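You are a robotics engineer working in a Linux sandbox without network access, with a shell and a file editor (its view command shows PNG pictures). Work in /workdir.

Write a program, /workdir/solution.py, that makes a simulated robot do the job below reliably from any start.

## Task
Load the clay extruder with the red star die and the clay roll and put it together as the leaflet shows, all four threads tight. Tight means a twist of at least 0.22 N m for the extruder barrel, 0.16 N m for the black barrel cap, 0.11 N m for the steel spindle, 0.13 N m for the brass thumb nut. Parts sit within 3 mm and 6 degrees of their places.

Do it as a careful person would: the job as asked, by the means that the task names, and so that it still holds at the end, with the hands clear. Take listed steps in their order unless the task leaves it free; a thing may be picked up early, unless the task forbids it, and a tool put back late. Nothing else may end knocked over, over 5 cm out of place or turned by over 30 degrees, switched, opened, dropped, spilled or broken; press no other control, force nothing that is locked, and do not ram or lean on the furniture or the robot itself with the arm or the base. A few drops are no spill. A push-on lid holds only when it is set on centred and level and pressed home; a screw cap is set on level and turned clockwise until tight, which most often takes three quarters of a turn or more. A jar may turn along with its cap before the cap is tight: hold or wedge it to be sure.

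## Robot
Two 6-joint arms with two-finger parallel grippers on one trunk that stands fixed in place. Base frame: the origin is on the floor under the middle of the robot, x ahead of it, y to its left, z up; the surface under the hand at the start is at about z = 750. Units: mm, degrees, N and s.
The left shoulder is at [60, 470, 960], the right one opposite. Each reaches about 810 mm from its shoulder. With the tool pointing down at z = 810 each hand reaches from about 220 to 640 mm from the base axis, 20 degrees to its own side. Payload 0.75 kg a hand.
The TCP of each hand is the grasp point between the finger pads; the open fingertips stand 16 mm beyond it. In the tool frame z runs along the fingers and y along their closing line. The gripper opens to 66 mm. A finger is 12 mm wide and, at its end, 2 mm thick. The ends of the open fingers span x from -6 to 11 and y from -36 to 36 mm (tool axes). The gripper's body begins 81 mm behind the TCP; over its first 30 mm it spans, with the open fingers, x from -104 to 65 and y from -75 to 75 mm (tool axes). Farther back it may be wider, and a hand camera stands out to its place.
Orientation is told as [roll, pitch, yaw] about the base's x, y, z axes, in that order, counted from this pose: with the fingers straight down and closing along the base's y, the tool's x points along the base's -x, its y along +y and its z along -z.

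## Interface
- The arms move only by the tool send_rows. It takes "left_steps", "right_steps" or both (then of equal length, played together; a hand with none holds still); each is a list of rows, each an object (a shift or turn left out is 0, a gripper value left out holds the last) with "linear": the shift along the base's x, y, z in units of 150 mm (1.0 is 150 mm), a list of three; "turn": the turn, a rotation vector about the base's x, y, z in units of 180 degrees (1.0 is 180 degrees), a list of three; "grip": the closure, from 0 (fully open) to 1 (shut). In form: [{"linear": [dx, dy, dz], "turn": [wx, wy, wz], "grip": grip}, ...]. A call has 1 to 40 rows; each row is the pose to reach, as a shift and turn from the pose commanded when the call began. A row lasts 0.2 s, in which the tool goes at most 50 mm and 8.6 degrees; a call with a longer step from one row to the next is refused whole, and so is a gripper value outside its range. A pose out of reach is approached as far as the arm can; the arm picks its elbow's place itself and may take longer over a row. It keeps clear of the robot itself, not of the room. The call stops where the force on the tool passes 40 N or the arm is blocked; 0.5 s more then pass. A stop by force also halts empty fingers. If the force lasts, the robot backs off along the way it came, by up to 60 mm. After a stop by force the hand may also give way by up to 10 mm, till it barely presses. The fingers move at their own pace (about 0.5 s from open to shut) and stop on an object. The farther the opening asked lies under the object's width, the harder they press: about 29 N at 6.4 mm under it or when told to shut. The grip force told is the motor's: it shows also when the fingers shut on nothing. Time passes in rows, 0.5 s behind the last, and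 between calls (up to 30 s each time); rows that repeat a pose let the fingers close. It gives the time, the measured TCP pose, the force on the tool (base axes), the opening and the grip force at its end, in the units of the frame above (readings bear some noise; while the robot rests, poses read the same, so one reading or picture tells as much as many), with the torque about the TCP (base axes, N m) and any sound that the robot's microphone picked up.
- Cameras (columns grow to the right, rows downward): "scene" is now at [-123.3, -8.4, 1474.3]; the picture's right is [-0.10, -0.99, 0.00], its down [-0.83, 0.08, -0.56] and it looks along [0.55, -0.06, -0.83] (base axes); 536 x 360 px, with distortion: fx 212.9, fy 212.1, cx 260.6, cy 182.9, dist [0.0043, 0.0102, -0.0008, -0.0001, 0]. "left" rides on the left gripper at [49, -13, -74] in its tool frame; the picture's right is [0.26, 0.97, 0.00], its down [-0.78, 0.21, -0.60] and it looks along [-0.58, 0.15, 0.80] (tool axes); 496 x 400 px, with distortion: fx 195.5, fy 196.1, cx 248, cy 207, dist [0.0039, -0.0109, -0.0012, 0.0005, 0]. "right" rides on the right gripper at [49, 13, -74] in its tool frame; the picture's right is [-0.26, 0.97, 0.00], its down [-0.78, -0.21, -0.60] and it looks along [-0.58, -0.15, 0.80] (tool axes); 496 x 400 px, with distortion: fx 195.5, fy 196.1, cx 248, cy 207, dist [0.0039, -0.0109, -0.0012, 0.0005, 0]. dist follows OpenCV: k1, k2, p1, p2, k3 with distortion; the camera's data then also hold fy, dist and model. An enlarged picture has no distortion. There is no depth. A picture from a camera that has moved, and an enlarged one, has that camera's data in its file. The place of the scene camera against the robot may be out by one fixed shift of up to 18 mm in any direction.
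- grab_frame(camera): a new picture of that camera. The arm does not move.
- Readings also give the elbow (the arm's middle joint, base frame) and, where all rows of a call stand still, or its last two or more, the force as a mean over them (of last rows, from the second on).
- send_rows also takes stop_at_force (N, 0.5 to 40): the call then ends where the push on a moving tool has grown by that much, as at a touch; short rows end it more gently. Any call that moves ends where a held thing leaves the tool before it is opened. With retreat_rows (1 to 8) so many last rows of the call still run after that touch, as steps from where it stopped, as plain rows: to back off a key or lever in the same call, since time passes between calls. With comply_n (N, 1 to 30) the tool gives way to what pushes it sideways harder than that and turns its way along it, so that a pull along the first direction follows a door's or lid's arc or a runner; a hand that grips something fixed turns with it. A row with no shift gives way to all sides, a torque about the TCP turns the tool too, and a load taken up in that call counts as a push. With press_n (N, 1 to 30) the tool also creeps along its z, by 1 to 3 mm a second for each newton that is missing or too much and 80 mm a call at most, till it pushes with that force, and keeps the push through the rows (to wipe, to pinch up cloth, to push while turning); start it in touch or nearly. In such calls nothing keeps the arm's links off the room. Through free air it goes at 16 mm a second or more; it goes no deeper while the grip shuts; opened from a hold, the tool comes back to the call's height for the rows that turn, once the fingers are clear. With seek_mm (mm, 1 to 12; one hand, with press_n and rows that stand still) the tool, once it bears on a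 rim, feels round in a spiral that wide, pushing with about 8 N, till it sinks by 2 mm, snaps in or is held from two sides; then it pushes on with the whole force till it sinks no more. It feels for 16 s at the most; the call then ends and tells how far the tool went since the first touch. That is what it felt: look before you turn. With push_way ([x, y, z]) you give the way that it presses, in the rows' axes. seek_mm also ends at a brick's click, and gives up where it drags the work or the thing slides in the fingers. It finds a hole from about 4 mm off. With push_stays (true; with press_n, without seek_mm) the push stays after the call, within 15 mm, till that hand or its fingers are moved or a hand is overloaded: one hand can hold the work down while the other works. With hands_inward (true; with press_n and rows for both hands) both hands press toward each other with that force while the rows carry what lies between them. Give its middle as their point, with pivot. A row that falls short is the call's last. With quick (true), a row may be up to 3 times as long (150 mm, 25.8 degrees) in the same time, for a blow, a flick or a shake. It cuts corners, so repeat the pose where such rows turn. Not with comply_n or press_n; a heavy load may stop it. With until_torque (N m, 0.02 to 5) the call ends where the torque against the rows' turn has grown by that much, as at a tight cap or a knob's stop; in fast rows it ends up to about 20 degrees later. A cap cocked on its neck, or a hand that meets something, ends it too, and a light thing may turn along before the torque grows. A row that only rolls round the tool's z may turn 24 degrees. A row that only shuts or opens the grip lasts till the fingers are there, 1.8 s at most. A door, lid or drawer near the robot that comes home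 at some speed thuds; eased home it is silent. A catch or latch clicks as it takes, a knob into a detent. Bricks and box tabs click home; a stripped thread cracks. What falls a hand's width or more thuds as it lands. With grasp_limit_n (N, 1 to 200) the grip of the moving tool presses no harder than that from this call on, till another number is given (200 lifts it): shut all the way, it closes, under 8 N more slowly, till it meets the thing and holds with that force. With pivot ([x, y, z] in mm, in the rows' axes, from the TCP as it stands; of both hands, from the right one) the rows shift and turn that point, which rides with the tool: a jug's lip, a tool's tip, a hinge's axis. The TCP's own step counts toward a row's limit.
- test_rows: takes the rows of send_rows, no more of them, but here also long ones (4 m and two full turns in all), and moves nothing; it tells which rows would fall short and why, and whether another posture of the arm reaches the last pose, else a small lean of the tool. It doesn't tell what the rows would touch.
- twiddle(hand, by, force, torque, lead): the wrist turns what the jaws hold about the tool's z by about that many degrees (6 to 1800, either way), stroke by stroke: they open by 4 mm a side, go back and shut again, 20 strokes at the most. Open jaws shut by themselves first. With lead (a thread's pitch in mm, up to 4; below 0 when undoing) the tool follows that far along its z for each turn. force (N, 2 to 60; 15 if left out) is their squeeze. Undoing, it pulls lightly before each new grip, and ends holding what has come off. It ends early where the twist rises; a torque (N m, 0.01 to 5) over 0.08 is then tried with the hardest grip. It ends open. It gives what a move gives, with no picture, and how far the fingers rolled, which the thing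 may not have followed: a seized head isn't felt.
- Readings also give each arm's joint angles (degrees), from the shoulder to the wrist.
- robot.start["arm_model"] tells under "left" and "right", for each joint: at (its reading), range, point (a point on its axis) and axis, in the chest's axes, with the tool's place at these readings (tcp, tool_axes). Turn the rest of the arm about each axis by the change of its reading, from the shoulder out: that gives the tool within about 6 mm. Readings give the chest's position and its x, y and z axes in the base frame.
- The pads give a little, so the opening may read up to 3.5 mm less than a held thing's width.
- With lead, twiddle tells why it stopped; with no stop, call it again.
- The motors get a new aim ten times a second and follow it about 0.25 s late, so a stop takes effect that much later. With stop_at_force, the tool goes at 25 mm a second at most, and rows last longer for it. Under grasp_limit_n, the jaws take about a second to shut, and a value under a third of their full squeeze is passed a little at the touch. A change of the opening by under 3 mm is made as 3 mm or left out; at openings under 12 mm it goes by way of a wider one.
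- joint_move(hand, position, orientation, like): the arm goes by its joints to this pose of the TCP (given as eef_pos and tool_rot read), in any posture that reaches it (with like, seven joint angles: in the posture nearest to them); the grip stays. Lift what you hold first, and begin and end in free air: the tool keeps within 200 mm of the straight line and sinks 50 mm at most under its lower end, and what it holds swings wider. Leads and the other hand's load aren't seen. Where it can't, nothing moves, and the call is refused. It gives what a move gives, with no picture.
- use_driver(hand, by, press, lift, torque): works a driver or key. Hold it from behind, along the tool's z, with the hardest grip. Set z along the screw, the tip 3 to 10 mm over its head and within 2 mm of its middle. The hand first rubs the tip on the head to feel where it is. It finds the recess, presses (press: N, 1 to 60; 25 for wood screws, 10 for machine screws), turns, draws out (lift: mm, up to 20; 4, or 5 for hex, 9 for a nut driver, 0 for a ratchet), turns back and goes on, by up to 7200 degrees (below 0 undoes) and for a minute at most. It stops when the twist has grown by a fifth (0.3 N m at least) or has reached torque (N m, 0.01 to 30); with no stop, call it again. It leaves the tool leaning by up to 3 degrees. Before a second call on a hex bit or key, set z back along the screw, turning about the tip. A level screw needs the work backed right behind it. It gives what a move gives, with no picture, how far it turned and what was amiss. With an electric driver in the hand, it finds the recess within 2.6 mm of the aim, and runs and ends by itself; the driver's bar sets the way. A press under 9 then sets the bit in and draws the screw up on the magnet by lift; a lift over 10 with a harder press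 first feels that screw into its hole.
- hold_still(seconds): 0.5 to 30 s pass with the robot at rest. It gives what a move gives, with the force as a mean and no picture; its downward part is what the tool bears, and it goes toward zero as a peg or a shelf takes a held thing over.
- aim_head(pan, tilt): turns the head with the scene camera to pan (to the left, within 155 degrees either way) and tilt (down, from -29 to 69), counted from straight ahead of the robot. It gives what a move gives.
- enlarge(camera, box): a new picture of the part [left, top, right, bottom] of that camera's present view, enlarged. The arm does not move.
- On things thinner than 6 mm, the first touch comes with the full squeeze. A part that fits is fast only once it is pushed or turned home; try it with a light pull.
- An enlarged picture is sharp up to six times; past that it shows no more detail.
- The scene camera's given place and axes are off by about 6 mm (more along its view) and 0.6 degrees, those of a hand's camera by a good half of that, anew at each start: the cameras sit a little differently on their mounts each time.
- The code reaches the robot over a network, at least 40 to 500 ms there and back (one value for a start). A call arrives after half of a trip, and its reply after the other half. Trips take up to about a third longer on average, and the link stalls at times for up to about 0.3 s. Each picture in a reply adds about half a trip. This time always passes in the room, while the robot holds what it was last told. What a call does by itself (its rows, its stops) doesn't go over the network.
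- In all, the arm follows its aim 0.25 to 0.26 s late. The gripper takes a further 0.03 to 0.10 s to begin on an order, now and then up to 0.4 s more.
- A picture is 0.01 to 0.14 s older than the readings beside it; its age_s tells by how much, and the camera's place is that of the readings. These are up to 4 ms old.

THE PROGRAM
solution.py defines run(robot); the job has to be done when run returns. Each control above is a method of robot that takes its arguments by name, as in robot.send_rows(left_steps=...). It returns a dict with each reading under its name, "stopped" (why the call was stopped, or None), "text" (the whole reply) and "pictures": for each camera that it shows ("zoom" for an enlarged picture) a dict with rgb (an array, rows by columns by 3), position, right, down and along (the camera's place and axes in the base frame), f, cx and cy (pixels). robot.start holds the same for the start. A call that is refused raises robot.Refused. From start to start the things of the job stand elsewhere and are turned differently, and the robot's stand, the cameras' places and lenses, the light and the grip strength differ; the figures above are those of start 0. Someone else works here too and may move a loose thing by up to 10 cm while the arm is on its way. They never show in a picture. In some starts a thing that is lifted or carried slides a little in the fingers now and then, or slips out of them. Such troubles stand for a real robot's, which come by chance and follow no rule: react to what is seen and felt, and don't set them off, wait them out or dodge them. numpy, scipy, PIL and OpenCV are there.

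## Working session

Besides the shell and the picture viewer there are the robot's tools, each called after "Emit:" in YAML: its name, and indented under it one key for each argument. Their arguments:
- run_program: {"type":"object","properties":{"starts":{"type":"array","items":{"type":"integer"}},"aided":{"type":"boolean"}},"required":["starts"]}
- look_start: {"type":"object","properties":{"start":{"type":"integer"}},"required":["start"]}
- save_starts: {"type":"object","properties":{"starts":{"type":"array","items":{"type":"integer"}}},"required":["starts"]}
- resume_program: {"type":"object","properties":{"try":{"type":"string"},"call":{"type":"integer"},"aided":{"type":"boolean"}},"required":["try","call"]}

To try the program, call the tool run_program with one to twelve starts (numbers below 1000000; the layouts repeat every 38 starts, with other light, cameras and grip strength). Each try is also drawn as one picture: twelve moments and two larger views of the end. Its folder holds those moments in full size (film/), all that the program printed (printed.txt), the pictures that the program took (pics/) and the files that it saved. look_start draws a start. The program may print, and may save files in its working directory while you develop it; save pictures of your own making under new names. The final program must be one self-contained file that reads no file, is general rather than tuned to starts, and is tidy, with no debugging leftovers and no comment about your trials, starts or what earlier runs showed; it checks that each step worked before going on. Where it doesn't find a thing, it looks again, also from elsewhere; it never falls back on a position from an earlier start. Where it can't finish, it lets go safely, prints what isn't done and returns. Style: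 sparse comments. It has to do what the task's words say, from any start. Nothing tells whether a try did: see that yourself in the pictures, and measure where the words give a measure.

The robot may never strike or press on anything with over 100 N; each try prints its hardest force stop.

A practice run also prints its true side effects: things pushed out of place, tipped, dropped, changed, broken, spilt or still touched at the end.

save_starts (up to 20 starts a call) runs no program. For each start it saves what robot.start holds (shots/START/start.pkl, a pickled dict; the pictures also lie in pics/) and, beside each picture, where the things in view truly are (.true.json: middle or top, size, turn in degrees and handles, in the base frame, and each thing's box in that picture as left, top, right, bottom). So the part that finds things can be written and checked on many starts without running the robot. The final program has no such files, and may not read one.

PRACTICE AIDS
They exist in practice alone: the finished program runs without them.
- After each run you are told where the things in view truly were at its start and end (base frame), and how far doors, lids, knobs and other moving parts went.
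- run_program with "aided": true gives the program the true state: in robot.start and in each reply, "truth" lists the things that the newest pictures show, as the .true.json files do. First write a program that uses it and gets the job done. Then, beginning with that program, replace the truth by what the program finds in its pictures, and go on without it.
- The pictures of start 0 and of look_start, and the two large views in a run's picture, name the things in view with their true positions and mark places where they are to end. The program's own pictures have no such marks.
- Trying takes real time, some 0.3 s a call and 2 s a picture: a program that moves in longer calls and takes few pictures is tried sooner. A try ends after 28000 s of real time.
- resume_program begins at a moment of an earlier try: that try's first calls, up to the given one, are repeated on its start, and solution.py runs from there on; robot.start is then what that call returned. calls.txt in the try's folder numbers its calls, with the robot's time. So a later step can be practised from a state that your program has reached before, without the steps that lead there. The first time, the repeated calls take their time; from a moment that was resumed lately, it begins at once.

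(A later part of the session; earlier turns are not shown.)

```bash
cd /workdir/dev; cat src/50_room.py src/60_survey.py
```

```text
# ---------------------------------------------------------------- what is in the way

def loft(near, far):
    """Corners between two rectangles, each (x0, x1, y0, y1, z)."""
    return np.array([[(x, y, r[4]) for x in r[:2] for y in r[2:4]] for r in (near, far)], float).reshape(8, 3)


def lattice(corners, step):
    """Points over the faces of a loft."""
    box = corners.reshape(2, 2, 2, 3)
    counts = [int(norm(np.diff(box, axis=k)).max() / step) + 2 for k in range(3)]
    t = np.stack(np.meshgrid(*(np.linspace(0, 1, n) for n in counts)), -1).reshape(-1, 3)
    t = t[((t == 0) | (t == 1)).any(1)]
    a, b, c = (np.c_[1 - t[:, k], t[:, k]] for k in range(3))
    return np.einsum("ni,nj,nk,ijkd->nd", a, b, c, box)


FINGER_LOFTS = [loft((-3.5, 8.5, 0, 2, 16), (-13, 23, 0, 14, -44)), loft((-13, 23, 0, 14, -44), (-19, 42, 0, 25, -81))]
BODY_LOFTS = [loft((-30, 35, -75, 75, -81), (-30, 35, -75, 75, -125)), loft((-104, -30, -30, 30, -81), (-104, -30, -30, 30, -145)),
              loft((35, 66, -35, 35, -66), (35, 70, -35, 35, -115)), loft((-40, 40, -42, 42, -125), (-35, 35, -35, 35, -235))]
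FINGERS = [Solid([corners * [1, side, 1] for corners in FINGER_LOFTS]) for side in (1, -1)]
BODY = Solid(BODY_LOFTS)
FINGER_POINTS = np.r_[lattice(FINGER_LOFTS[0], 9), lattice(FINGER_LOFTS[1], 20)]
BODY_POINTS = np.concatenate([lattice(corners, 30) for corners in BODY_LOFTS])
FOREARM_SOLID = Solid([block_corners(-32, 32, -32, 32, -30, FOREARM)])
PLATFORM = Solid([block_corners(-360, 126, -700, 700, -360, -123)])
LEAFLET_FOOT = Shape(blocks=[(0, 2, -210, 210, 0, 45)], rims=False, marks=[
    segment((0, -210, 0), (0, 210, 0)), segment((0, -210, 0), (0, -210, 45)), segment((0, 210, 0), (0, 210, 45))])
LEAFLET = Solid([loft((-6, 200, -218, 218, 0), (122, 200, -218, 218, 272))])


def finger_screens(tool, width):
    return [(finger, tool @ shift(y=side * width / 2)) for finger, side in zip(FINGERS, (1, -1))]


def hand_points(width):
    """Points over the gripper in the tool frame, and the room that each needs."""
    finger = FINGER_POINTS + [0, width / 2, 0]
    points = np.r_[finger, finger * [1, -1, 1], BODY_POINTS]
    return points, np.minimum(0.08 * (FINGER_TIP - points[:, 2]), 10)


class Room:
    """The furniture and the places of the things."""

    def __init__(self, frame, arms):
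        self.frame, self.arms = frame, arms
        self.ground = [(Solid([block_corners(-200, 900, -900, 900, -90, TABLE_Z - BOARD_Z)]), frame),
                       (Solid([block_corners(-160, 160, -400, 400, -20, 0)]), frame)]
        self.fixed = [(Solid([drum_corners(13, 0, 16)]), frame @ shift(100, -260))]
        self.places = {}

    def floor(self, points):
        on_board = (np.abs(carry(inv(self.frame), points)[..., :2]) < BOARD_HALF).all(-1)
        return np.where(on_board, BOARD_Z, TABLE_Z)

    def over_edge(self, point, within):
        """The way off the board, if its edge is that near."""
        local = carry(inv(self.frame), point)[:2]
        beyond = np.abs(local) - BOARD_HALF
        axis = beyond.argmax()
        return np.sign(local[axis]) * self.frame[:3, axis] if abs(beyond[axis]) < within else None

    def things(self, but=()):
        return [(kind.shape, T) for kind, T in self.places.items() if kind not in but]

    def obstacles(self, arm, but=(), parked=False):
        left, right = (carry(each.base(), shoulder(each.side)) for each in self.arms)
        platform = pose((left + right) / 2, (0, 0, heading(left - right) - 90))
        solids = self.ground + self.fixed + self.things(but) + [(PLATFORM, platform)]
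        for other in self.arms:
            if other is not arm and not parked:
                solids += finger_screens(other.tool, other.width) + [(BODY, other.tool)]
                solids.append((FOREARM_SOLID, other.base() @ links(other.side, other.joints)[1]))
        return solids

    @staticmethod
    def gaps(points, needs, solids, most=30.0):
        """The least room to spare for each set of points."""
        spare = np.full(points.shape[:-1], most)
        for solid, T in solids:
            local = carry(inv(T), points)
            near = ((local > solid.corners.min(0) - most) & (local < solid.corners.max(0) + most)).all(-1)
            if near.any():
                spare[near] = np.minimum(spare[near], solid.gap(local[near]))
        return (spare - needs).min(-1)

    def arm_gaps(self, arm, q, width, solids, load=None):
        _, elbow, wrist, tool = (arm.base() @ T for T in links(arm.side, np.atleast_2d(q)))
        points, needs = hand_points(width)
        if load is not None:
            points, needs = np.r_[points, load], np.r_[needs, np.zeros(len(load))]
        points = np.einsum("nij,pj->npi", tool[:, :3, :3], points) + tool[:, None, :3, 3]
        forearm = np.stack([wrist[:, :3, 3] * (1 - t) + elbow[:, :3, 3] * t for t in (0.2, 0.4, 0.6)], 1)
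        return np.minimum(self.gaps(points, needs, solids), self.gaps(forearm, 30.0, solids, 60.0))

    def route(self, arm, goal):
        """Postures by which the arm gets there without touching anything."""
        start, solids, load = arm.joints, self.obstacles(arm), arm.load()
        ends = self.arm_gaps(arm, [start, goal], arm.width, solids, load)

        def clear(a, b):
            q = np.linspace(a, b, int(np.max(np.abs(b - a) / [1.5, 1.5, 1.5, 4, 4, 7])) + 2)
            where = forward(arm.side, q)[:, :3, 3]
            wanted = np.minimum(*(gap - 1.5 + 0.1 * norm(where - forward(arm.side, end)[:3, 3])
                                  for gap, end in zip(ends, (start, goal))))
            return (self.arm_gaps(arm, q, arm.width, solids, load) >= np.minimum(wanted, 14)).all()

        if clear(start, goal):
            return [goal]
        stops = np.array([q for end in (start, goal, (start + goal) / 2) for q in self.postures_above(arm, end)])
        stops = np.r_[stops, np.c_[stops[:, :3], np.tile(start[3:], (len(stops), 1))],
                      np.c_[stops[:, :3], np.tile(goal[3:], (len(stops), 1))]]
        stops = np.unique(stops[within_limits(stops) & (np.abs(stops[:, 4]) > 5)], axis=0)
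        stops = np.r_[[start, goal], stops[self.arm_gaps(arm, stops, arm.width, solids, load) > min(ends.min(), 14)]]
        lengths, checked = np.abs(stops[:, None] - stops) @ [3, 3, 3, 1, 1, 0.5] + 40, set()
        lengths[0, 1] = lengths[1, 0] = np.inf
        for _ in range(150):
            distances, nexts = dijkstra(lengths, indices=1, return_predecessors=True)
            if np.isinf(distances[0]):
                break
            way = [0]
            while way[-1] != 1:
                way.append(nexts[way[-1]])
            for a, b in zip(way, way[1:]):
                if (a, b) not in checked and not clear(stops[a], stops[b]):
                    lengths[a, b] = lengths[b, a] = np.inf
                    break
                checked.add((a, b))
            else:
                return stops[way[1:]]
        raise Trouble(f"no free way for the {arm.name} arm")

    @staticmethod
    def postures_above(arm, q):
        tool = arm.tool_at(q)
        back = unit((shoulder(arm.side) - tool[:3, 3]) * [1, 1, 0])
        for lift in (8, 18, 32):
            yield q - [0, lift, 0, 0, 0, 0]
        for up, away in ((50, 0), (50, 60), (120, 30), (130, 130), (230, 80)):
            yield arm.posture_near(nudged(tool, up * UP + away * back), q)
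        yield np.r_[q[0], arm.home[1:]]


def within_limits(q, margin=3.0):
    with np.errstate(invalid="ignore"):
        return ((q > JOINT_LOW + margin) & (q < JOINT_HIGH - margin)).all(-1)


# ---------------------------------------------------------------- finding the things with the scene camera

def paints(rgb, wood):
    light, red, yellow = (a - b for a, b in zip(tones(cv2.GaussianBlur(rgb, (0, 0), 0.7)), tones(wood)))
    neutral = (yellow < -0.12) & (red > -0.26) & (red < 0.05)
    brass = (yellow > 0.18) & (red < 0.6 * yellow) | (red < -0.1) & (red > -0.33) & (yellow > 0) & (light > 0.1)
    masks = {"green": (red < -0.4) & (yellow > -0.25),
             "red": (red > 0.1) & (yellow < -0.2),
             "clay": (red > 0.13) & (yellow > -0.22) & (yellow < 0.1),
             "orange": (red > 0.12) & (yellow > 0.06) & (red > 0.6 * yellow),
             "brass": brass,
             "yellow": brass | (red < -0.09) & (red > -0.36) & (yellow > -0.14) & (light > -0.5),
             "black": (light < -0.45) & (yellow < -0.05) & (red > -0.27) & (red < 0.05) & (rgb.max(2) > 0),
             "white": neutral & (light > -0.05) | (rgb.min(2) > 225),
             "paper": (yellow < -0.08) & (red > -0.24) & (light > -0.4),
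             "grey": neutral & (light > -1.1),
             "blue": yellow < -0.6}
    return {name: mask.astype(np.float32) for name, mask in masks.items()}


def footprint(view, solid, T, grow=0):
    mask = np.zeros(view.size[::-1], np.uint8)
    for piece in solid.pieces:
        uv = np.clip(view.project(carry(T, piece)), -9999, 9999)
        cv2.fillConvexPoly(mask, cv2.convexHull(uv.round().astype(np.int32)), 1)
    return cv2.dilate(mask, np.ones((2 * grow + 1,) * 2, np.uint8)) > 0


def top_view(tiles, frame, low=(-260, -680), high=(400, 680)):
    """The tiles joined into one view straight down, at a pixel a millimetre on the board."""
    eye, axes = carry(inv(frame), tiles[0].eye), frame[:3, :3].T
    view = View({"rgb": np.zeros((high[0] - low[0], high[1] - low[1], 3), np.uint8), "f": eye[2],
                 "cx": high[1] - eye[1], "cy": high[0] - eye[0], "position": tiles[0].eye,
                 "right": -axes[1], "down": -axes[0], "along": -axes[2]})
    y, x = np.meshgrid(high[1] - np.arange(view.size[0]), high[0] - np.arange(view.size[1]))
    grid, best = carry(frame, np.stack([x, y, 0 * x], -1)), np.zeros(x.shape)
    for tile in tiles:
        uv = tile.project(grid)
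        better = tile.margin(uv) > best
        view.rgb[better], best[better] = tile.sample(uv)[better], tile.margin(uv)[better]
    return view


class Survey:
    """Finds things by colour and outline in one view."""

    def __init__(self, room, view, wood):
        self.room, self.view = room, view
        self.paints = paints(view.rgb, wood)
        self.screens = []
        v, u = np.indices(view.size[::-1])
        rays = np.dstack([(np.dstack([u, v]) - view.centre) / view.focal, np.ones(u.shape)]) @ view.pose[:3, :3].T
        ground = carry(inv(room.frame), view.eye + rays * (TABLE_Z - view.eye[2]) / np.minimum(rays[..., 2:], -0.01))
        self.open = (erode(view.rgb.max(2) > 0, 9) & (ground[..., 0] > -200) & (ground[..., 0] < 390)
                     & (np.abs(ground[..., 1]) < np.minimum(650, 630 + ground[..., 0])))
        for solid, T in room.fixed:
            self.explain(solid, T)

    def explain(self, solid, T):
        self.screens.append((solid, T))
        self.open &= ~footprint(self.view, solid, T, 3)
        covered = footprint(self.view, solid, T, 1)
        for paint in self.paints.values():
            paint[covered] = 0

    def find_leaflet(self):
        lean = spin(1, 26)
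        poses = [self.room.frame @ pose((225, 0, TABLE_Z - BOARD_Z), (0, 0, yaw)) @ lean for yaw in np.arange(-14, 14.1, 1)]
        found = search(LEAFLET_FOOT, poses, self.view, (), 90, 2, self.paints["paper"])
        place = found[0][1] @ inv(lean)
        self.room.fixed.append((LEAFLET, place))
        self.explain(LEAFLET, place)

    def grounded(self, shape, T):
        """Slides the pose along the line of sight till it rests."""
        ray = carry(T, shape.middle) - self.view.eye
        moves = np.outer(np.arange(-40, 80, 0.5), ray / ray[2])
        points = carry(T, np.r_[shape.edges[::2, :3], shape.corners]) + moves[:, None]
        return pose(moves[(points[..., 2] > self.room.floor(points) - 0.3).all(1).argmax()]) @ T

    def guesses(self, kind, spot, rests):
        upright = [abs(rest[2, 2]) > 0.99 and not kind.period for rest in rests]
        turns = [spin(2, yaw) @ rest for rest, plain in zip(rests, upright)
                 for yaw in ([0] if plain else np.arange(0, 360 if kind is STAND else kind.period or 360, 6))]
        poses = [pose(spot - carry(T, kind.shape.middle)) @ T for T in turns]
        outward = self.room.over_edge(spot, min(kind.shape.radius, 30))
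        if outward is not None and kind is not STAND:
            tipped = [T for T in poses if abs(T[2, 2]) > 0.99 and not kind.period]
            poses += [nudged(T, turn=np.cross(UP, outward) * tilt, about=spot) for T in tipped for tilt in (-10, 15, 30, 45)]
        return poses

    def judge(self, kind, T):
        """Refines a guess; gives how well the picture bears it out, and the pose."""
        shape = kind.shape
        tilt = 0.2 if self.room.over_edge(carry(T, shape.middle), shape.radius / 1.5) is None else 8
        T = self.grounded(shape, T)
        support, T = fit_shape(shape, T, self.view, self.screens, (tilt, tilt, 6, 5, 5, 0.3), (4, 2.5, 1.6))
        T = self.grounded(shape, T) if kind is not STAND else T
        skin = carry(T, shape.skin)
        free = in_sight(self.view, skin, self.screens)
        if free.mean() < 0.25:
            return 0.0, T
        colour = self.view.sample(self.view.project(skin[free])[None], self.paints[kind.colour]).mean()
        body, halo = footprint(self.view, shape, T, 2), footprint(self.view, shape, T, 6)
        spill = self.paints[kind.colour][halo & ~body].mean()
        return support * (0.3 + 0.7 * min(1.3 * colour, 1)) * (1 - spill) * min(free.mean() + 0.4, 1), T

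    def spots(self, kind, count):
        """Middles of clusters of edges, those of the right colour first."""
        size = int(1.4 * kind.shape.radius * pixels_per_mm(self.view, self.room.frame[:3, 3])) | 1
        ways = [cv2.blur(field * (field > 0.3) * self.open, (size, size)) for field in edge_fields(self.view)]
        rounded = sum(ways) - np.abs(sum(way * np.exp(0.25j * np.pi * k) for k, way in enumerate(ways))) / 0.8
        paint = self.paints[kind.colour]
        paint = np.maximum(cv2.blur(paint * self.open, (size, size)) - cv2.blur(paint, (3 * size, size)), 0)
        density = cv2.GaussianBlur(np.sqrt(np.maximum(rounded + 0.2 * sum(ways), 0)) * (paint + 0.06), (0, 0), size / 6)
        for _ in range(count):
            _, peak, _, uv = cv2.minMaxLoc(density)
            if peak < 0.003:
                break
            cv2.circle(density, uv, size, 0, -1)
            ray = self.view.ray(np.array(uv))
            yield self.view.eye + ray * (BOARD_Z + kind.rests[0][2, 3] + (kind.rests[0] @ np.r_[kind.shape.middle, 0])[2]
                                         - self.view.eye[2]) / ray[2]

    def find(self, kind, last=None):
        """(score, pose); the place where the thing was last seen has the benefit of the doubt."""
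        best = (0.0, None) if last is None else self.judge(kind, last)
        if best[0] > 0.55:
            return best[0] + 0.25, best[1]
        for rests in (kind.rests[:1], kind.rests[1:]):
            for spot in self.spots(kind, 6) if rests and best[0] < 0.7 else ():
                found = search(kind.shape, self.guesses(kind, spot, rests), self.view, (), 10 + kind.shape.radius / 3, 2,
                               self.paints[kind.colour])
                best = max([best] + [self.judge(kind, T) for _, T in found[:6 if kind is STAND else 3]], key=first)
                if best[0] > 0.85:
                    break
        return best

    def find_all(self, kinds, least):
        """Places of these things; the clearest are settled first, so that no spot is taken twice."""
        places = {}
        for wanted in (0.65, least):
            found = {kind: self.find(kind, self.room.places.get(kind)) for kind in kinds if kind not in places}
            while found and max(map(first, found.values())) > wanted:
                kind = max(found, key=lambda kind: found[kind][0])
                note("survey", kind, *found[kind])
                places[kind] = found.pop(kind)[1]
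                self.explain(kind.shape, places[kind])
                covered = footprint(self.view, kind.shape, places[kind])
                for other, (_, T) in list(found.items()):
                    if T is not None and (covered & footprint(self.view, other.shape, T)).any():
                        found[other] = self.find(other, T)
        return places
```

```bash
cd /workdir/dev; cat src/70_hands.py
```

```text
# ---------------------------------------------------------------- looking, reaching and gripping

RETREATS = ((20, 45, 0), (35, 30, 0), (45, 0, 0), (5, 50, 0), (25, 15, 0), (0, 30, 0), (15, 0, 0))
LIFTS = ((50, 0, 0), (45, 20, 0), (30, 0, 0), (25, 35, 0), (12, 0, 100))


def awkwardness(q):
    """What a posture costs; infinite where the arm cannot hold it."""
    with np.errstate(invalid="ignore", divide="ignore"):
        cost = (np.abs(q[..., 3]) / 120 + np.abs(q[..., 5]) / 240 + 25 / np.abs(q[..., 4]) + 20 / (q[..., 2] - 12)
                + 0.12 * np.maximum(38 - q[..., 2], 0) + 2 * ~within_limits(q, 9))
        return np.where(within_limits(q) & (np.abs(q[..., 4]) > 7) & (q[..., 2] > 17), cost, np.inf)


def nearest_turn(tools, T):
    return tools[np.einsum("nij,ij->n", tools[:, :3, :3], T[:3, :3]).argmax()]


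def raised_by(tools, height, back=0.0):
    """Tool poses drawn back along the fingers and lifted within the plane between them."""
    closing = tools[..., :3, 1]
    moved = tools.copy()
    moved[..., :3, 3] += height * unit(UP - closing * closing[..., 2:]) - back * tools[..., :3, 2]
    return moved


class Stance:
    """Tool poses that an arm can take one after the other, with the postures for them."""

    def __init__(self, arm, grip, cost, tools, joints):
        self.arm, self.grip, self.cost, self.tools, self.joints = arm, grip, cost, tools, joints


class Hands:
    """What both arms do with the things in the room."""

    def __init__(self, robot):
        self.link = Link(robot)
        self.head = Head(self.link)
        self.arms = Arm(self.link, "left"), Arm(self.link, "right")
        self.board = self.room = self.taken = self.perched = None
        self.built = []

    # ------------------------------------------------------------ getting ready

    def start(self, tilt):
        for arm in self.arms:
            if self.room is None:
                arm.swing(arm.home)
            else:
                self.park(arm)
        self.link.call("aim_head", pan=0, tilt=tilt)
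        self.head.correction = np.eye(4)
        self.board = Board(self.head)
        self.room, self.built = Room(self.board.frame, self.arms), []
        self.survey(self.board.tiles)
        for arm in self.arms:
            self.calibrate(arm)
            self.park(arm)

    def over_board(self, arm, reach, swing, z, tilt=0, lean=0, roll=0):
        """Takes the hand over the board if it can get there."""
        swing += (arm.side * -self.board.frame[1, 3]) / 12
        out = pose(shoulder(arm.side) * [1, 1, 0], (0, 0, -arm.side * swing))
        tool = out @ shift(reach, 0, z) @ spin(1, tilt) @ spin(0, arm.side * lean) @ TOOL_DOWN @ spin(2, arm.side * roll)
        q = np.clip(arm.postures(tool)[0], JOINT_LOW + 8, JOINT_HIGH - 8)
        free = np.isfinite(q).all() and self.room.arm_gaps(arm, q, arm.width, self.room.obstacles(arm))[0] > 14
        if free:
            self.go(arm, q)
            arm.rest()
        return free

    def calibrate(self, arm):
        """The hand's camera finds itself over the board from many postures."""
        arm.sightings = []
        for lookout in ((400, 35, 950, 0, 0, 0), (480, 50, 940, -25, 0, 70), (430, 25, 930, 10, 15, -80),
                        (500, 45, 960, 0, -15, 150), (620, 55, 940, -40, 0, -150), (520, 30, 920, -15, 25, 30),
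                        (450, 55, 930, -10, -25, -40), (500, 45, 915, 0, 0, -130), (600, 50, 930, -40, -10, 110),
                        (560, 45, 950, -55, 0, 175), (540, 35, 940, -35, 0, 0), (470, 45, 950, -20, 10, -10)):
            if self.over_board(arm, *lookout):
                found = self.board.locate(arm.wide(), len(arm.sightings) < 3)
                note("cal", arm.name, None if found is None else np.r_[turn_between(arm.camera_now(), found[0]), found[0][:3, 3] - arm.camera_now()[:3, 3]])
                if found is not None:
                    arm.learn(*found)
        if len(arm.sightings) < 5:
            raise Trouble(f"the {arm.name} camera cannot find itself over the board")

    # ------------------------------------------------------------ finding things

    def surveyor(self, tiles):
        view = top_view(tiles, self.board.frame)
        return Survey(self.room, view, self.board.colour(view))

    def move_assembly(self, change):
        for kind in self.built:
            self.room.places[kind] = change @ self.room.places[kind]

    def survey(self, tiles=None):
        """Finds the stand and the loose things with the scene camera."""
        if tiles is None:
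            for arm in self.arms:
                self.park(arm)
            tiles = self.board.tiles_of(self.head)
        survey, places = self.surveyor(tiles), self.room.places
        if not self.built:
            survey.find_leaflet()
            score, stand = survey.find(STAND)
            note("survey", STAND, score, stand)
            if score < 0.4:
                raise Trouble("the stand is not to be seen")
            places[STAND], self.built = stand, [STAND]
        else:
            survey.screens += [(kind.shape, places[kind]) for kind in self.built[1:]]
            score, stand = survey.judge(STAND, places[STAND])
            del survey.screens[len(self.room.fixed):]
            if score < 0.45:
                score, stand = survey.find(STAND)
            note("survey", STAND, score, stand)
            if score > 0.4:
                moved = inv(places[STAND]) @ stand
                self.move_assembly(places[STAND] @ shift(*moved[:2, 3]) @ spin(2, heading(moved[:, 0])) @ inv(places[STAND]))
        kept = {kind: T for kind, T in places.items() if kind in self.built or kind is self.perched}
        for kind, T in kept.items():
            survey.explain(kind.shape, T)
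        self.room.places = {**kept, **survey.find_all([kind for kind in LOOSE if kind not in kept], 0.3)}

    def seek(self, kind):
        """Looks for a thing all over the table, at last through the hands' cameras."""
        for camera, swing in [(self.head, None)] + list(itertools.product(self.arms, (25, 55))):
            if swing is not None:
                self.make_way(camera)
                if not self.over_board(camera, 350, swing, 1010):
                    continue
            survey = self.surveyor(self.board.tiles_of(camera, wide=True))
            for shape, T in self.room.things([kind]):
                survey.explain(shape, T)
            self.room.places.update(survey.find_all([kind], 0.4))
            if kind in self.room.places:
                return
        raise Trouble(f"the {kind.name} is nowhere to be seen")

    def screens(self, arm, but=(), tool=None):
        tool = arm.tool if tool is None else tool
        solids = finger_screens(tool, arm.width) + self.room.things(but)
        if arm.held is not None and arm.held.kind not in but:
            solids.append((arm.held.kind.shape, tool @ inv(arm.held.tool)))
        return solids

    def look(self, arm, kind, guesses, span, spread, focus=None, in_hand=False):
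        """Fits a thing in an enlarged picture of the hand's camera: (support, pose). The first guess is favoured."""
        shape = kind.shape
        points = np.concatenate([carry(T, shape.corners if focus is None else focus) for T in guesses])
        arm.rest()
        view = arm.close_up(np.concatenate([points + span * d for d in np.r_[np.eye(3)[:2], -np.eye(3)[:2]]]))
        if view is None:
            return 0.0, guesses[0]
        screens = self.screens(arm, [kind])
        across, axes = (view.pose[:3, 2], arm.tool[:3, :3]) if in_hand else (UP, np.eye(3))
        found = [T for _, T in search(shape, guesses, view, screens, span, 0.6, across=across)[:4]]

        def merit(fit):
            moved = norm(carry(fit[1], shape.middle) - carry(guesses[0], shape.middle))
            return fit[0] - min(0.008 * (moved + norm(turn_between(guesses[0], fit[1]))), 0.1)

        return max([fit_shape(shape, T, view, screens, spread, (2.5, 1.5, 0.8, 0.4), axes) for T in found + guesses[:1]], key=merit)

    def viewpoint(self, arm, kind, focus, near):
        """Goes to a posture close to the given one from which the hand's camera sees that part of the thing."""
        T = self.room.places[kind]
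        middle = carry(T, focus.mean(0))
        edges = kind.shape.edges[:, :3]
        edges = carry(T, edges[((edges >= focus.min(0)) & (edges <= focus.max(0))).all(1)][::3])
        facing = heading(arm.tool_at(near)[:3, 2] + 0.1 * unit(middle - shoulder(arm.side)))
        tools = []
        for turn, down, aside, low, distance in itertools.product(
                (0, -25, 25), (25, 40, 55), (0, -30, 30), (0, 15, 28), (105, 140, 190)):
            sight = spin(2, facing + turn)[:3, :3] @ spin(1, down)[:3, 0]
            level = spin(2, facing + turn + aside) @ spin(1, down - low - 53) @ TOOL_DOWN
            tools.append(pose(middle - sight * distance - level[:3, :3] @ arm.mount[:3, 3]) @ level)
        tools = np.array(tools)
        q = arm.postures(tools)
        cost = awkwardness(q) + np.nan_to_num(np.abs(q - near) @ [2, 2, 2, 1, 1, 1]) / 100
        cost += norm(tools[:, :3, 3] - middle)[:, None] / 60
        solids, lens, best = self.room.obstacles(arm), copy.copy(arm.lens), (np.inf, None)
        for index in zip(*np.unravel_index(np.argsort(cost, axis=None), cost.shape)):
            if cost[index] >= best[0]:
                break
            tool = tools[index[0]]
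            lens.pose = tool @ arm.mount
            if lens.margin(lens.project(middle)) < 45:
                continue
            total = cost[index] + 8 * (1 - in_sight(lens, edges, self.screens(arm, [kind], tool)).mean())
            if total < best[0] and self.room.arm_gaps(arm, q[index], arm.width, solids, arm.load())[0] > 8:
                best = (total, q[index])
        if best[1] is None:
            raise Trouble(f"no place from which to look at the {kind.name}")
        self.go(arm, best[1])

    def sight(self, arm, kind):
        """Finds a loose thing anew with the hand's camera; tells whether it is where it was thought to be."""
        place = self.room.places[kind]
        middle = carry(place, kind.shape.middle)
        upright = abs(place[2, 2]) > 0.7
        outward = self.room.over_edge(middle, kind.shape.radius + 5)
        guesses = [nudged(place, turn=(0, 0, yaw), about=middle)
                   for yaw in ((0,) if upright and not kind.period else (0, -3, 3, -6, 6, -10, 10))]
        if outward is not None and upright and not kind.period:
            level = nudged(place, turn=turn_onto(place[:3, 2] * np.sign(place[2, 2]), UP), about=middle)
            guesses += [nudged(level, turn=np.cross(UP, outward) * tilt, about=middle) for tilt in range(-8, 50, 6)]
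        flat = outward is None and kind is not self.perched
        tilt = 0.3 if flat and abs(place[2, 2]) > 0.99 else 5
        spread = (tilt, tilt, 4, 5, 5, 0.8 if flat else 3)
        support, seen = self.look(arm, kind, guesses, 12, spread)
        rival = LOOKALIKES.get(kind)
        if rival is not None and rival not in self.built:
            del self.room.places[kind]
            rival_support, rival_seen = self.look(arm, rival, guesses, 12, spread)
            if rival_support > max(support + 0.04, 0.6):
                if rival in self.room.places:
                    self.room.places[kind] = self.room.places[rival]
                self.room.places[rival] = rival_seen
                raise Trouble(f"that is the {rival.name}, not the {kind.name}")
        if support < 0.45:
            self.room.places.pop(kind, None)
            self.perched = None
            raise Trouble(f"the {kind.name} is not where it was")
        self.room.places[kind] = seen
        return norm(carry(seen, kind.shape.middle) - middle) < 8 and angle_between(seen[:3, 2], place[:3, 2]) < 5

    # ------------------------------------------------------------ moving

    def stance(self, arm, grip, paths, solids, extra=0.0):
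        """The best of these paths of tool poses, or None."""
        q = np.moveaxis(arm.postures(paths), 2, 1)
        cost = awkwardness(q).max(-1) + np.reshape(extra, (-1, 1))
        with np.errstate(invalid="ignore"):
            cost[~(np.abs(np.diff(q, axis=2)).max((2, 3)) < 55)] = np.inf
        best = None
        for index in zip(*np.unravel_index(np.argsort(cost, axis=None), cost.shape)):
            if cost[index] >= (np.inf if best is None else best.cost):
                break
            gap = self.room.arm_gaps(arm, q[index], grip.opening, solids).min()
            total = cost[index] + 0.5 * max(3 - gap, 0) + 3 * max(-gap, 0)
            if gap > (-6 if grip is arm.held else -3) and (best is None or total < best.cost):
                best = Stance(arm, grip, total, paths[index[0]], q[index])
        return best

    def go(self, arm, q):
        for stop in self.room.route(arm, q):
            arm.swing(stop)

    def park(self, arm):
        if not arm.parked:
            self.go(arm, arm.home)

    def make_way(self, arm):
        for other in self.arms:
            if other is not arm:
                self.park(other)

    def back_off(self, arm, moves):
        """Draws the hand away by the freest of a few straight moves, each (up, back, level back)."""
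        solids, tool, ways = self.room.obstacles(arm), arm.tool, []
        for rank, (height, back, level) in enumerate(moves):
            goal = nudged(raised_by(tool, height, back), -level * unit(tool[:3, 2] * [1, 1, 0]))
            try:
                path = np.array(arm.line_path(goal, arm.joints, 8))
            except Trouble:
                continue
            gaps = self.room.arm_gaps(arm, path, arm.width, solids, arm.load())
            ways.append((rank / 2 - 2 * min(gaps.min(), 0) - min(gaps[-1], 6) + min(awkwardness(path).max(), 20) / 2, path))
        if ways:
            arm.follow(min(ways, key=first)[1])

    # ------------------------------------------------------------ taking and leaving

    def pickings(self, arm, grip, place):
        """How the arm can come to this grip on a thing at that place, or None."""
        kind = grip.kind
        tools = place @ kind.turns @ grip.tool
        paths = np.stack([raised_by(tools, 20, 40), raised_by(tools, 12), tools], 1)
        solids = self.room.obstacles(arm, [kind], parked=True) + [(kind.shape, place)]
        return self.stance(arm, grip, paths, solids, angle_between(tools[:, :3, 2], -UP) / 60)

    def pick(self, stance):
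        arm, grip, kind = stance.arm, stance.grip, stance.grip.kind
        self.make_way(arm)
        arm.grip(grip.opening)
        self.go(arm, stance.joints[0])
        if not self.sight(arm, kind):
            stance = self.pickings(arm, grip, self.room.places[kind])
            if stance is None:
                raise Trouble(f"the {kind.name} needs another grip")
            self.go(arm, stance.joints[0])
            self.sight(arm, kind)
        turns = spin(2, np.arange(0, 360, kind.period or 1))
        tool = nearest_turn(self.room.places[kind] @ turns @ grip.tool, stance.tools[-1])
        arm.line(raised_by(tool, 18))
        arm.settle(raised_by(tool, 12), 1.5)
        arm.line(raised_by(tool, 2), 5)
        arm.settle(tool, 1.2, upright=0.6)
        arm.grip(0, grasp_limit_n=kind.squeeze)
        note("shut", arm.width, arm.reading("gripper_force"))
        if not -6 < arm.width - grip.width < 2.5:
            raise Trouble(f"the fingers missed the {kind.name}")
        arm.held, self.taken, self.perched = grip.measured(arm.tool, self.room.places.pop(kind)), stance, None
        self.back_off(arm, LIFTS)
        self.check_hold(arm)

    def measure_hold(self, arm, angles=(0, -4, 4, -9, 9), span=5):
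        """Sees how the thing sits in the fingers; tells whether it could."""
        tool = arm.tool
        guesses = [nudged(arm.carried, turn=tool[:3, 1] * angle, about=tool[:3, 3]) for angle in angles]
        support, place = self.look(arm, arm.held.kind, guesses, span, (2.5, 5, 2.5, 2.5, 1.2, 2.5), in_hand=True)
        if support > 0.5:
            arm.held = arm.held.measured(arm.tool, place)
        return support > 0.5

    def check_hold(self, arm):
        arm.rest()
        if not (arm.held.fits(arm.width) and (self.measure_hold(arm) or self.measure_hold(arm, range(-60, 61, 5), 14))):
            raise Trouble(f"the {arm.held.kind.name} is not in the fingers as it should be")

    def let_go(self, arm, width):
        arm.relax()
        if arm.held is not None:
            self.room.places[arm.held.kind] = arm.carried
        arm.grip(width, grasp_limit_n=200)
        arm.held = None
        self.back_off(arm, RETREATS)

    def restings(self, kind):
        """(cost, pose) for the ways in which a thing can rest at free spots that are handy for both arms."""
        spots = carry(self.board.frame, plane_grid(BOARD_HALF - 35, 25.0, 12.0).reshape(-1, 3))
        room = self.room.gaps(spots[:, None], 0.0, self.room.fixed + self.room.things([kind]), 120.0) - kind.shape.radius
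        reach = np.maximum(*(norm((spots - shoulder(arm.side))[:, :2]) for arm in self.arms))
        cost = np.where(room > 5, reach - 3 * np.minimum(room, 45), np.inf)
        for _ in range(7):
            if np.isfinite(cost).any():
                spot = spots[cost.argmin()]
                cost[norm(spots - spot) < 60] = np.inf
                for rank, rest in enumerate(kind.rests):
                    for yaw in range(0, kind.period or 360, 30) if kind.period or abs(rest[2, 2]) < 0.99 else [0]:
                        yield 2.0 * rank, pose(spot - [0, 0, 12], (0, 0, yaw)) @ rest

    def put_down(self, stance):
        arm = stance.arm
        self.go(arm, arm.posture_near(nudged(stance.tools[-1], (0, 0, 35)), stance.joints[-1]))
        self.measure_hold(arm)
        turns = spin(2, np.arange(0, 360, arm.held.kind.period or 1))
        tool = nearest_turn(stance.tools[-1] @ inv(stance.grip.tool) @ turns @ arm.held.tool, stance.tools[-1])
        arm.line(nudged(tool, (0, 0, 12)), 8)
        arm.settle(nudged(tool, (0, 0, 8)), 2.0)
        for depth in (1.5, 2.5, 4):
            arm.line(nudged(tool, (0, 0, -depth)), 3)
            if arm.tool[2, 3] < tool[2, 3] + 1:
                break
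        self.let_go(arm, stance.grip.opening)

    def lay_aside(self, arm):
        self.back_off(arm, LIFTS)
        ways = [(cost, self.pickings(arm, arm.held, place)) for cost, place in self.restings(arm.held.kind)]
        self.put_down(min([(cost + s.cost, s) for cost, s in ways if s], key=first, default=(0, self.taken))[1])

    def free_hands(self):
        """Puts down what is still held, unless it is stuck, and draws the hands back."""
        for arm in self.arms:
            if arm.held is not None:
                arm.rest()
                if arm.width < 4:
                    arm.held = None
                elif not arm.blocked:
                    self.lay_aside(arm)
            if arm.held is not None or not arm.parked:
                self.let_go(arm, min(arm.width + 16, Arm.OPEN))
                self.park(arm)
```

```bash
cd /workdir/dev; cat src/80_job.py
```

```text
# ---------------------------------------------------------------- the job

class Step:
    """Heights are those of the part's foot over the stand's: where it enters, is let go and ends."""

    def __init__(self, kind, host, focus, entry, rest, seat, turns=0, torque=0.0, twists=()):
        self.kind, self.host, self.focus = kind, host, block_corners(*focus)
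        self.entry, self.rest, self.seat = entry, rest, seat
        self.turns, self.torque, self.twists = turns, torque, twists
        self.period = 90 if kind is HANDLE else kind.period


LEANS = (0, -15, 15, -28, -40, -52, -62, -75, -90)
STEPS = [Step(DIE, STAND, (-22, 22, -22, 22, 0, 19), 74, 66, 66),
         Step(BARREL, DIE, (-20, 20, -20, 20, 65, 93), 84, 68, 62.2, 3, 0.22, grips(52, 13, 7, LEANS)),
         Step(CLAY, BARREL, (-15, 15, -15, 15, 50, 57), 154, 115, 84),
         Step(PISTON, BARREL, (-15, 15, -15, 15, 10, 25), 154, 141.5, 140),
         Step(CAP, BARREL, (-25, 25, -25, 25, 18, 41), 154, 149, 143, 3, 0.16, grips(48, 18, 9, LEANS)),
         Step(SPINDLE, CAP, (-16, 16, -16, 16, 36, 73), 183, 170.6, 164.6, 4, 0.11, grips(30, 43, 6, LEANS)),
         Step(HANDLE, SPINDLE, (-56, 56, -12, 12, 0, 13), 236.5, 213.5, 213.5),
         Step(NUT, SPINDLE, (-14, 14, -14, 14, 0, 14), 236.5, 231, 225, 6, 0.13, grips(27, 7.5, 5, LEANS)),
         Step(SLIDE, STAND, (-56, 56, -28, 28, 0, 17), 21, 12, 12)]
FOCUS = {STAND: block_corners(-35, 35, -30, 30, 55, 76), **{step.kind: step.focus for step in STEPS}}
RAILS = block_corners(-62, 62, -62, 62, 0, 22)
SLIDE_END = pose((0, -12, 0), (0, 0, 90))
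SQUARE = Kind("spindle", Shape([(14.9, 37, 49), (2.9, 59, 72)], [(-5, 5, -5, 5, 49, 59)]), "grey", [])


def groping(count, height):
    """Moves (x, y, z, twist) for a part caught at that height: a hop to the next spot of a spiral, and a rub there."""
    x, y = 1.05 * np.sqrt(count - 1) * np.array([np.cos(2.4 * count), np.sin(2.4 * count)])
    hop = [(x, y, height + z, 0) for z in (4, 4, 2, 0, -2)] if count > 1 else []
    turns = np.linspace(0, 2 * np.pi, 17)[1:]
    sway = 2.5 * np.sqrt(np.abs(np.sin(turns / 2)))
    return hop + [(x + r * np.cos(1.5 * a), y + r * np.sin(1.5 * a), max(height - 4.5, -4), min(3 + count, 6) * np.sin(2 * a))
                  for r, a in zip(sway, turns)]


class Job(Hands):
    def __init__(self, robot):
        super().__init__(robot)
        self.square = self.to_turn = 0.0
        self.free_torques, self.tried = [], []

    def goal(self, kind, height):
        return self.room.places[STAND] @ shift(z=height) @ (SLIDE_END if kind is SLIDE else spin(2, self.square))

    def turned(self, tools, angle):
        centre = self.room.places[STAND][:3, 3]
        return pose(centre) @ spin(2, angle) @ pose(-centre) @ tools

    # ------------------------------------------------------------ planning

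    def placings(self, arm, grip, step):
        """How the arm can bring a part in this grip to its place, or None."""
        solids = self.room.obstacles(arm, [step.kind], parked=True)
        places = self.goal(step.kind, step.rest) @ spin(2, np.arange(0, 360, step.period or 6))
        tools = places @ grip.tool
        if step.kind is SLIDE:
            ways = ((-82, 28), (-82, 8), (-40, 8), (0, 0)), ((-100, 26), (-100, 14), (-50, 14), (0, 0))
            paths = np.array([[place @ shift(x, 0, z) @ grip.tool for x, z in way] for place, way in zip(places, ways)])
            return self.stance(arm, grip, np.concatenate([paths, raised_by(tools, 8, 30)[:, None]], 1), solids, (0, 5))
        paths = np.stack([shift(z=step.entry - step.rest + 18) @ tools, tools, raised_by(tools, 20, 40)], 1)
        twisting = awkwardness(arm.postures(self.turned(tools, -45))).min(-1) if step.turns else 0.0
        return self.stance(arm, grip, paths, solids, 0.5 * np.minimum(twisting, 4))

    def ways_to_pick(self, place, choices):
        """(cost, stance) for each of the choices (cost, arm, grip) that can take a thing there, best first."""
        ways = [(cost, self.pickings(arm, grip, place)) for cost, arm, grip in choices]
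        return sorted([(cost + stance.cost, stance) for cost, stance in ways if stance], key=first)

    def plan(self, step):
        """How to take the part, and where to put it down first if it cannot go straight to its place."""
        kind, place = step.kind, self.room.places[step.kind]
        anyhow = [(grip.cost + self.tried.count((arm, grip)), arm, grip) for arm in self.arms for grip in kind.grips]
        placings = [(cost, self.placings(arm, grip, step)) for cost, arm, grip in anyhow]
        finals = sorted([(cost + 2 * s.cost, s.arm, s.grip) for cost, s in placings if s], key=first)
        if not finals:
            raise Trouble(f"neither hand can put the {kind.name} in its place")
        best = min([(cost, stance, None) for cost, stance in self.ways_to_pick(place, finals)],
                   key=first, default=(np.inf, None, None))
        firsts = self.ways_to_pick(place, anyhow)[:8] if best[0] > finals[0][0] + 9 else []
        for extra, between in self.restings(kind) if firsts else ():
            downs = self.ways_to_pick(between, [(cost + extra + 4, s.arm, s.grip) for cost, s in firsts])
            if downs and downs[0][0] + finals[0][0] + 1 < best[0]:
                cost, down = downs[0]
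                nexts = self.ways_to_pick(between, finals[:6])
                cost += nexts[0][0] if nexts else 60
                if cost < best[0]:
                    best = (cost, next(s for _, s in firsts if (s.arm, s.grip) == (down.arm, down.grip)), down)
        if best[1] is None:
            raise Trouble(f"neither hand can take the {kind.name}")
        note("plan", kind, best[0], finals[0][0], best[1].arm.name, best[1].grip.pitch, best[1].grip.tool[:3, 3], best[2] and best[2].tools[-1][:3, 3])
        return best[1:]

    def strokes(self, step):
        """The arm and grip with the longest easy stroke: a stance whose poses run clockwise."""
        best = None
        for arm, grip in itertools.product(self.arms, step.twists):
            solids = self.room.obstacles(arm, [step.kind], parked=True)
            tools = self.goal(step.kind, step.seat) @ spin(2, -np.arange(0, 360, 5)) @ grip.tool
            high = shift(z=step.rest - step.seat) @ tools
            for q, upper, away in zip(*(arm.postures(T).swapaxes(0, 1) for T in (tools, high, raised_by(high, 20, 40)))):
                cost = np.maximum.reduce([awkwardness(q), awkwardness(upper), awkwardness(away)])
                cost[~(np.abs(np.roll(q, -1, 0) - q).max(1) < 14)] = np.inf
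                good = np.isfinite(cost)
                if good.any():
                    cost[good] += np.where(self.room.arm_gaps(arm, q[good], grip.opening, solids) > 0.5, 0, np.inf)
                for count in (25, 19, 15, 11, 8, 6):
                    runs = (np.arange(72)[:, None] + np.arange(count)) % 72
                    total = cost[runs].max(1) + grip.cost / 2 + 45 / count + self.tried.count((arm, grip))
                    if total.min() < (np.inf if best is None else best.cost):
                        run = runs[total.argmin()]
                        best = Stance(arm, grip, total.min(), tools[run], q[run])
        if best is None:
            raise Trouble(f"neither hand can turn the {step.kind.name}")
        note("strokes", best.arm.name, best.grip.pitch, best.cost, 5 * len(best.tools) - 5, best.joints[0], best.joints[-1])
        return best

    # ------------------------------------------------------------ looking at the assembly

    def find_axis(self, arm, kind, near):
        """Looks at a part of the assembly and moves the whole to where that is seen."""
        self.viewpoint(arm, kind, FOCUS[kind], near)
        place, middle = self.room.places[kind], FOCUS[kind].mean(0)
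        support, seen = self.look(arm, kind, [place], 7, (0.2, 0.2, 2, 4, 4, 0.5), FOCUS[kind])
        if support < 0.42:
            raise Trouble(f"the {kind.name} is not where it should be")
        self.move_assembly(shift(*(carry(seen, middle) - carry(place, middle))[:2]))

    def find_rails(self, arm, near):
        self.viewpoint(arm, STAND, RAILS, near)
        stand = self.room.places[STAND]
        guesses = [stand @ spin(2, yaw) for yaw in (0, -2, 2, -4, 4)]
        support, seen = self.look(arm, STAND, guesses, 7, (0.2, 0.2, 3, 4, 4, 0.5), RAILS)
        if support < 0.4:
            raise Trouble("the stand's rails are not to be seen")
        self.move_assembly(seen @ inv(stand))

    def find_square(self, arm):
        place = self.room.places[SQUARE] = self.room.places.pop(SPINDLE)
        guesses = [place @ spin(2, wrap(yaw, 90)) for yaw in range(0, 90, 5)]
        try:
            support, seen = self.look(arm, SQUARE, guesses, 2, (0.2, 0.2, 8, 1, 1, 1))
        finally:
            self.room.places[SPINDLE] = self.room.places.pop(SQUARE)
        if support > 0.42:
            self.square += wrap(heading((inv(self.goal(SPINDLE, 0)) @ seen)[:3, 0]), 90)
            self.room.places[SPINDLE] = seen

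    def clay_shows(self):
        """Whether the scene camera sees the clay's colour down the barrel."""
        for arm in self.arms:
            self.park(arm)
        mouth = carry(self.room.places[BARREL], plane_grid((10, 10), 1.0, 92.0))
        view = self.head.close_up(mouth.reshape(-1, 3))
        _, red, yellow = tones(view.sample(view.project(mouth)))
        note("clay", np.mean((red > 0.25) & (red > yellow)))
        return np.mean((red > 0.25) & (red > yellow)) > 0.12

    def give_up_on(self, kind):
        """Searches the board for a part that cannot be made out in its place; one found there is loose again."""
        below, stand = self.built.index(kind), self.room.places[STAND]
        place = inv(stand) @ self.room.places.pop(kind)
        self.built.remove(kind)
        try:
            self.survey(least={kind: 0.6})
        finally:
            if kind not in self.room.places:
                self.room.places[kind] = self.room.places[STAND] @ place
                self.built.insert(below, kind)
        if kind not in self.built:
            raise Trouble(f"the {kind.name} did not stay in its place")
        print(f"The {kind.name} could not be made out in its place, nor anywhere else.")

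    def inspect(self, arm, step):
        """Checks that a part just let go is in its place."""
        kind, place = step.kind, self.room.places[step.kind]
        guesses = [place @ spin(2, yaw) for yaw in ((0, -3, 3, -6, 6, -9, 9) if kind.period else (0,))]
        spread = (1, 1, 3, 3, 3, 0.8)
        support, seen = (float(self.clay_shows()), place) if kind is CLAY else self.look(arm, kind, guesses, 6, spread, step.focus)
        if kind is not CLAY and (support < 0.6 or kind.period):
            if kind is SLIDE:
                self.find_rails(arm, arm.joints)
            else:
                self.find_axis(arm, CAP if kind is HANDLE else step.host, arm.joints)
            guesses = self.room.places[kind] @ inv(place) @ guesses
            support, seen = self.look(arm, kind, list(guesses), 6, spread, step.focus)
        off = (inv(self.room.places[kind]) @ seen)[:3, 3]
        note("inspect", support, off, truth(self, kind))
        if kind is HANDLE and (support < 0.6 or norm(off) > 3):
            support, seen = max((support - 0.1 * norm(off), seen), self.look(arm, kind, list(guesses @ shift(z=10)), 2, spread), key=first)
            off = (inv(self.room.places[kind]) @ seen)[:3, 3]
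            note("perched?", support, off)
        if support > 0.6 and (kind is HANDLE and off[2] > 7 or kind is SLIDE and norm(off) > 2.4):
            self.built.remove(kind)
            self.room.places[kind], self.perched = seen, kind
            raise Trouble(f"the {kind.name} is not seated")
        if support < 0.45:
            self.give_up_on(kind)

    # ------------------------------------------------------------ putting in

    def fetch(self, step):
        """Takes the part in a grip in which it can go in, by way of the board if need be; gives the arm."""
        for _ in range(4):
            self.survey()
            if step.kind not in self.room.places:
                self.seek(step.kind)
            taking, down = self.plan(step)
            self.tried.append((taking.arm, taking.grip))
            self.pick(taking)
            if down is None:
                return taking.arm
            self.put_down(down)
        raise Trouble(f"no good grip on the {step.kind.name} was found")

    def bring(self, arm, step):
        """Takes the held part to just before its place; gives the tool's poses on the way in."""
        stance = self.placings(arm, arm.held, step)
        if stance is None:
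            raise Trouble(f"the {step.kind.name} cannot be put in place as it is held")
        note("placing", stance.cost, stance.joints[1])
        way = inv(self.goal(step.kind, 0)) @ stance.tools @ inv(arm.held.tool)
        if step.kind is SLIDE:
            self.find_rails(arm, stance.joints[0])
        else:
            self.find_axis(arm, step.host, stance.joints[0])
        if step.kind is HANDLE:
            self.find_square(arm)
        self.go(arm, arm.posture_near(self.goal(step.kind, 0) @ way[0] @ arm.held.tool, stance.joints[0]))
        self.check_hold(arm)
        return self.goal(step.kind, 0) @ way[:-1] @ arm.held.tool

    def insert(self, arm, tool, depth):
        """Lowers the held part by `depth` to the tool's pose and works it in where it catches; gives that pose as felt."""
        foot = inv(arm.held.tool)[:3, 3]

        def off():
            return carry(arm.tool, foot) - carry(tool, foot)

        for above, stride in ((8, 6), (4, 3)):
            if off()[2] > depth + above + 1:
                arm.line(nudged(tool, (0, 0, depth + above)), stride)
        arm.settle(nudged(tool, (0, 0, depth + 2.5)), 0.9, foot)
        note("over", off(), turn_between(tool, arm.tool))
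        catches, lowest = 0, off()[2]
        while lowest > 1.2 and catches < (2 if lowest < 2.5 else 4 if lowest < 4 else 16):
            if catches:
                moves = groping(catches, lowest)
            else:
                moves = [(0, 0, z, 0) for z in np.linspace(lowest, max(lowest - 7, -3), 4)[1:]]
            poses = [nudged(tool, move[:3], move[3] * UP, carry(tool, foot)) for move in moves]
            arm.follow([arm.line_path(T, arm.joints, 99)[-1] for T in poses])
            note("down", catches, off(), turn_between(tool, arm.tool), arm.reading("force"))
            if off()[2] > max(lowest - 1.5, 1.2):
                catches += 1
                continue
            lowest = off()[2]
            if catches:
                tool = nudged(tool, off() * [0.8, 0.8, 0], turn_between(tool, arm.tool) * UP, carry(tool, foot))
            catches = 0
        return tool

    def push_slide(self, arm, way):
        """Takes the slide in just over the rails, sets it down short of the stop and pushes it home."""
        onward = self.room.places[STAND][:3, 1]
        short, lift = nudged(way[-1], -3.5 * onward), way[1][2, 3] - way[-1][2, 3]
        arm.line(way[1], 6)
        arm.settle(way[1], 1.5, inv(arm.held.tool)[:3, 3], 0.5)
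        arm.line(way[2], 8)
        arm.settle(way[2], 2.0, inv(arm.held.tool)[:3, 3], 0.5)
        arm.line(nudged(short, (0, 0, lift)), 8)
        tool = self.insert(arm, short, lift - 3.5)
        aside = np.cross(onward, UP)
        wiggle = [nudged(tool, 7.5 * share * onward + 2 * np.sin(4 * np.pi * share) * aside - 2 * UP)
                  for share in np.linspace(0, 1, 17)[1:]]
        arm.follow([arm.line_path(T, arm.joints, 99)[-1] for T in wiggle + wiggle[-1:]])
        note("slide", (inv(self.room.places[STAND]) @ arm.carried)[:3, 3], arm.reading("force"))
        return way[-1]

    def put_in(self, arm, step):
        kind = step.kind
        for _ in range(3):
            way = self.bring(arm, step)
            tool = self.push_slide(arm, way) if kind is SLIDE else self.insert(arm, way[-1], step.entry - step.rest)
            goal = tool @ inv(arm.held.tool)
            arm.relax()
            self.measure_hold(arm)
            off = inv(goal) @ arm.carried
            note("rest", off[:3, 3], angle_between(off[:3, 2], UP), truth(self, kind))
            if (off[2, 3] < np.clip(0.4 * (step.entry - step.rest), 3.5, 6) and angle_between(off[:3, 2], UP) < 11
                    and arm.held.fits(arm.width)):
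                break
            for T in way[-2::-1]:
                arm.line(T, 8)
        else:
            raise Trouble(f"the {kind.name} does not go in")
        width, arm.held = arm.width + 9 if kind is PISTON else arm.held.opening, None
        self.room.places[kind] = goal @ shift(z=0 if step.turns else step.seat - step.rest)
        self.built.append(kind)
        if step.turns:
            before = arm.tool
            arm.follow(self.swing_path(arm, arm.joints, shift(z=-2) @ before, 0, -75))
            self.to_turn, self.free_torques = 360 * step.turns + turn_between(before, arm.tool)[2], []
        self.let_go(arm, width)
        self.inspect(arm, step)

    # ------------------------------------------------------------ screwing

    def swing_path(self, arm, q, tool, start, end):
        """Postures for the tool turned about the assembly's axis, as far as the arm can follow."""
        path = []
        for T in self.turned(tool, np.linspace(start, end, int(abs(end - start) / 7.6) + 2)[1:]):
            last, q = q, arm.posture_near(T, q)
            if not (np.isfinite(awkwardness(q)) and np.abs(q - last).max() < 30):
                break
            path.append(q)
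        return path or [arm.joints]

    def thread_height(self, step):
        return step.seat + (step.rest - step.seat) * max(self.to_turn, 0) / (360 * step.turns)

    def screw(self, step):
        """Long strokes while the thread is known to run free, then short steps till the twist is felt."""
        kind, stance = step.kind, self.strokes(step)
        arm, grip, span = stance.arm, stance.grip, 5.0 * (len(stance.tools) - 1)
        self.tried.append((arm, grip))
        self.make_way(arm)
        arm.grip(grip.opening)
        start = inv(self.goal(kind, step.seat)) @ stance.tools[0]
        self.room.places[kind] = self.goal(kind, self.thread_height(step))
        self.find_axis(arm, kind, stance.joints[0])
        tool = self.room.places[kind] @ start
        self.go(arm, arm.line_path(raised_by(tool, 20, 40), stance.joints[0], 99)[-1])
        arm.line(raised_by(tool, 3, 3), 8)
        arm.settle(tool, 2.0, upright=0.6)
        angle, lift, felt = 0.0, 0.0, [0.0, 0.0]
        while self.to_turn > -25 or not self.tight(step, felt):
            if self.to_turn < -500:
                self.to_turn = 0.0
                raise Trouble(f"the {kind.name} does not get tight")
            turn = min(self.to_turn - 20, span) if self.to_turn > 40 and felt[-1] < step.torque else 10.0
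            path = []
            if angle == 0 or angle + turn > span:
                tool = self.goal(kind, self.thread_height(step) + lift) @ start
                path = self.swing_path(arm, arm.joints, tool, -angle, 0)
                path, angle = [grip.opening] + path + path[-1:] + [0], 0.0
            turning = self.swing_path(arm, path[-2] if path else arm.joints, shift(z=-1.5) @ tool, -angle, -angle - turn)
            arm.follow(path + turning + 2 * turning[-1:])
            if not grip.fits(arm.width):
                raise Trouble(f"the {kind.name} is not between the fingers")
            angle, self.to_turn = angle + turn, self.to_turn - turn
            if path:
                lift = np.clip(lift - 0.4 * (arm.tool - self.goal(kind, self.thread_height(step)) @ start)[2, 3], -5, 5)
            torque = arm.reading("ft_torque")[2]
            felt.append(torque - np.median(self.free_torques) if len(self.free_torques) > 2 else 0.0)
            if felt[-1] < 0.4 * step.torque + 0.03:
                self.free_torques.append(torque)
            note("stroke", self.to_turn, arm.width, torque, felt[-1], (arm.tool - self.turned(self.goal(kind, self.thread_height(step)) @ start, -angle))[:3, 3], truth(self, kind, arm.name) if self.to_turn < 25 else "")
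        arm.grip(grip.opening)
        self.let_go(arm, grip.opening)
        self.to_turn, self.room.places[kind] = 0.0, self.goal(kind, step.seat)
        if kind is SPINDLE:
            self.find_axis(arm, kind, arm.joints)
            self.find_square(arm)

    @staticmethod
    def tight(step, felt):
        """Whether the last torques, less the arm's own friction, show a tight thread."""
        needed = step.torque
        return (felt[-1] > 2 * needed + 0.08 or (min(felt[-2:]) > 0.7 * needed and max(felt[-2:]) > 1.2 * needed + 0.05)
                or (len(felt) > 12 and np.mean(felt[-10:]) > 0.6 * needed and max(felt[-10:]) > needed + 0.03))

    def do(self, step):
        if step.kind in self.built:
            self.give_up_on(step.kind)
        else:
            self.put_in(self.fetch(step), step)
        if step.turns:
            self.screw(step)

    def finish(self, step):
        """Does a step, anew after each mishap."""
        self.tried = []
        for attempt in range(8):
            try:
                if attempt:
                    self.free_hands()
                return self.do(step)
            except Trouble as trouble:
                note("TROUBLE", trouble)
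                last = trouble
        raise last
```

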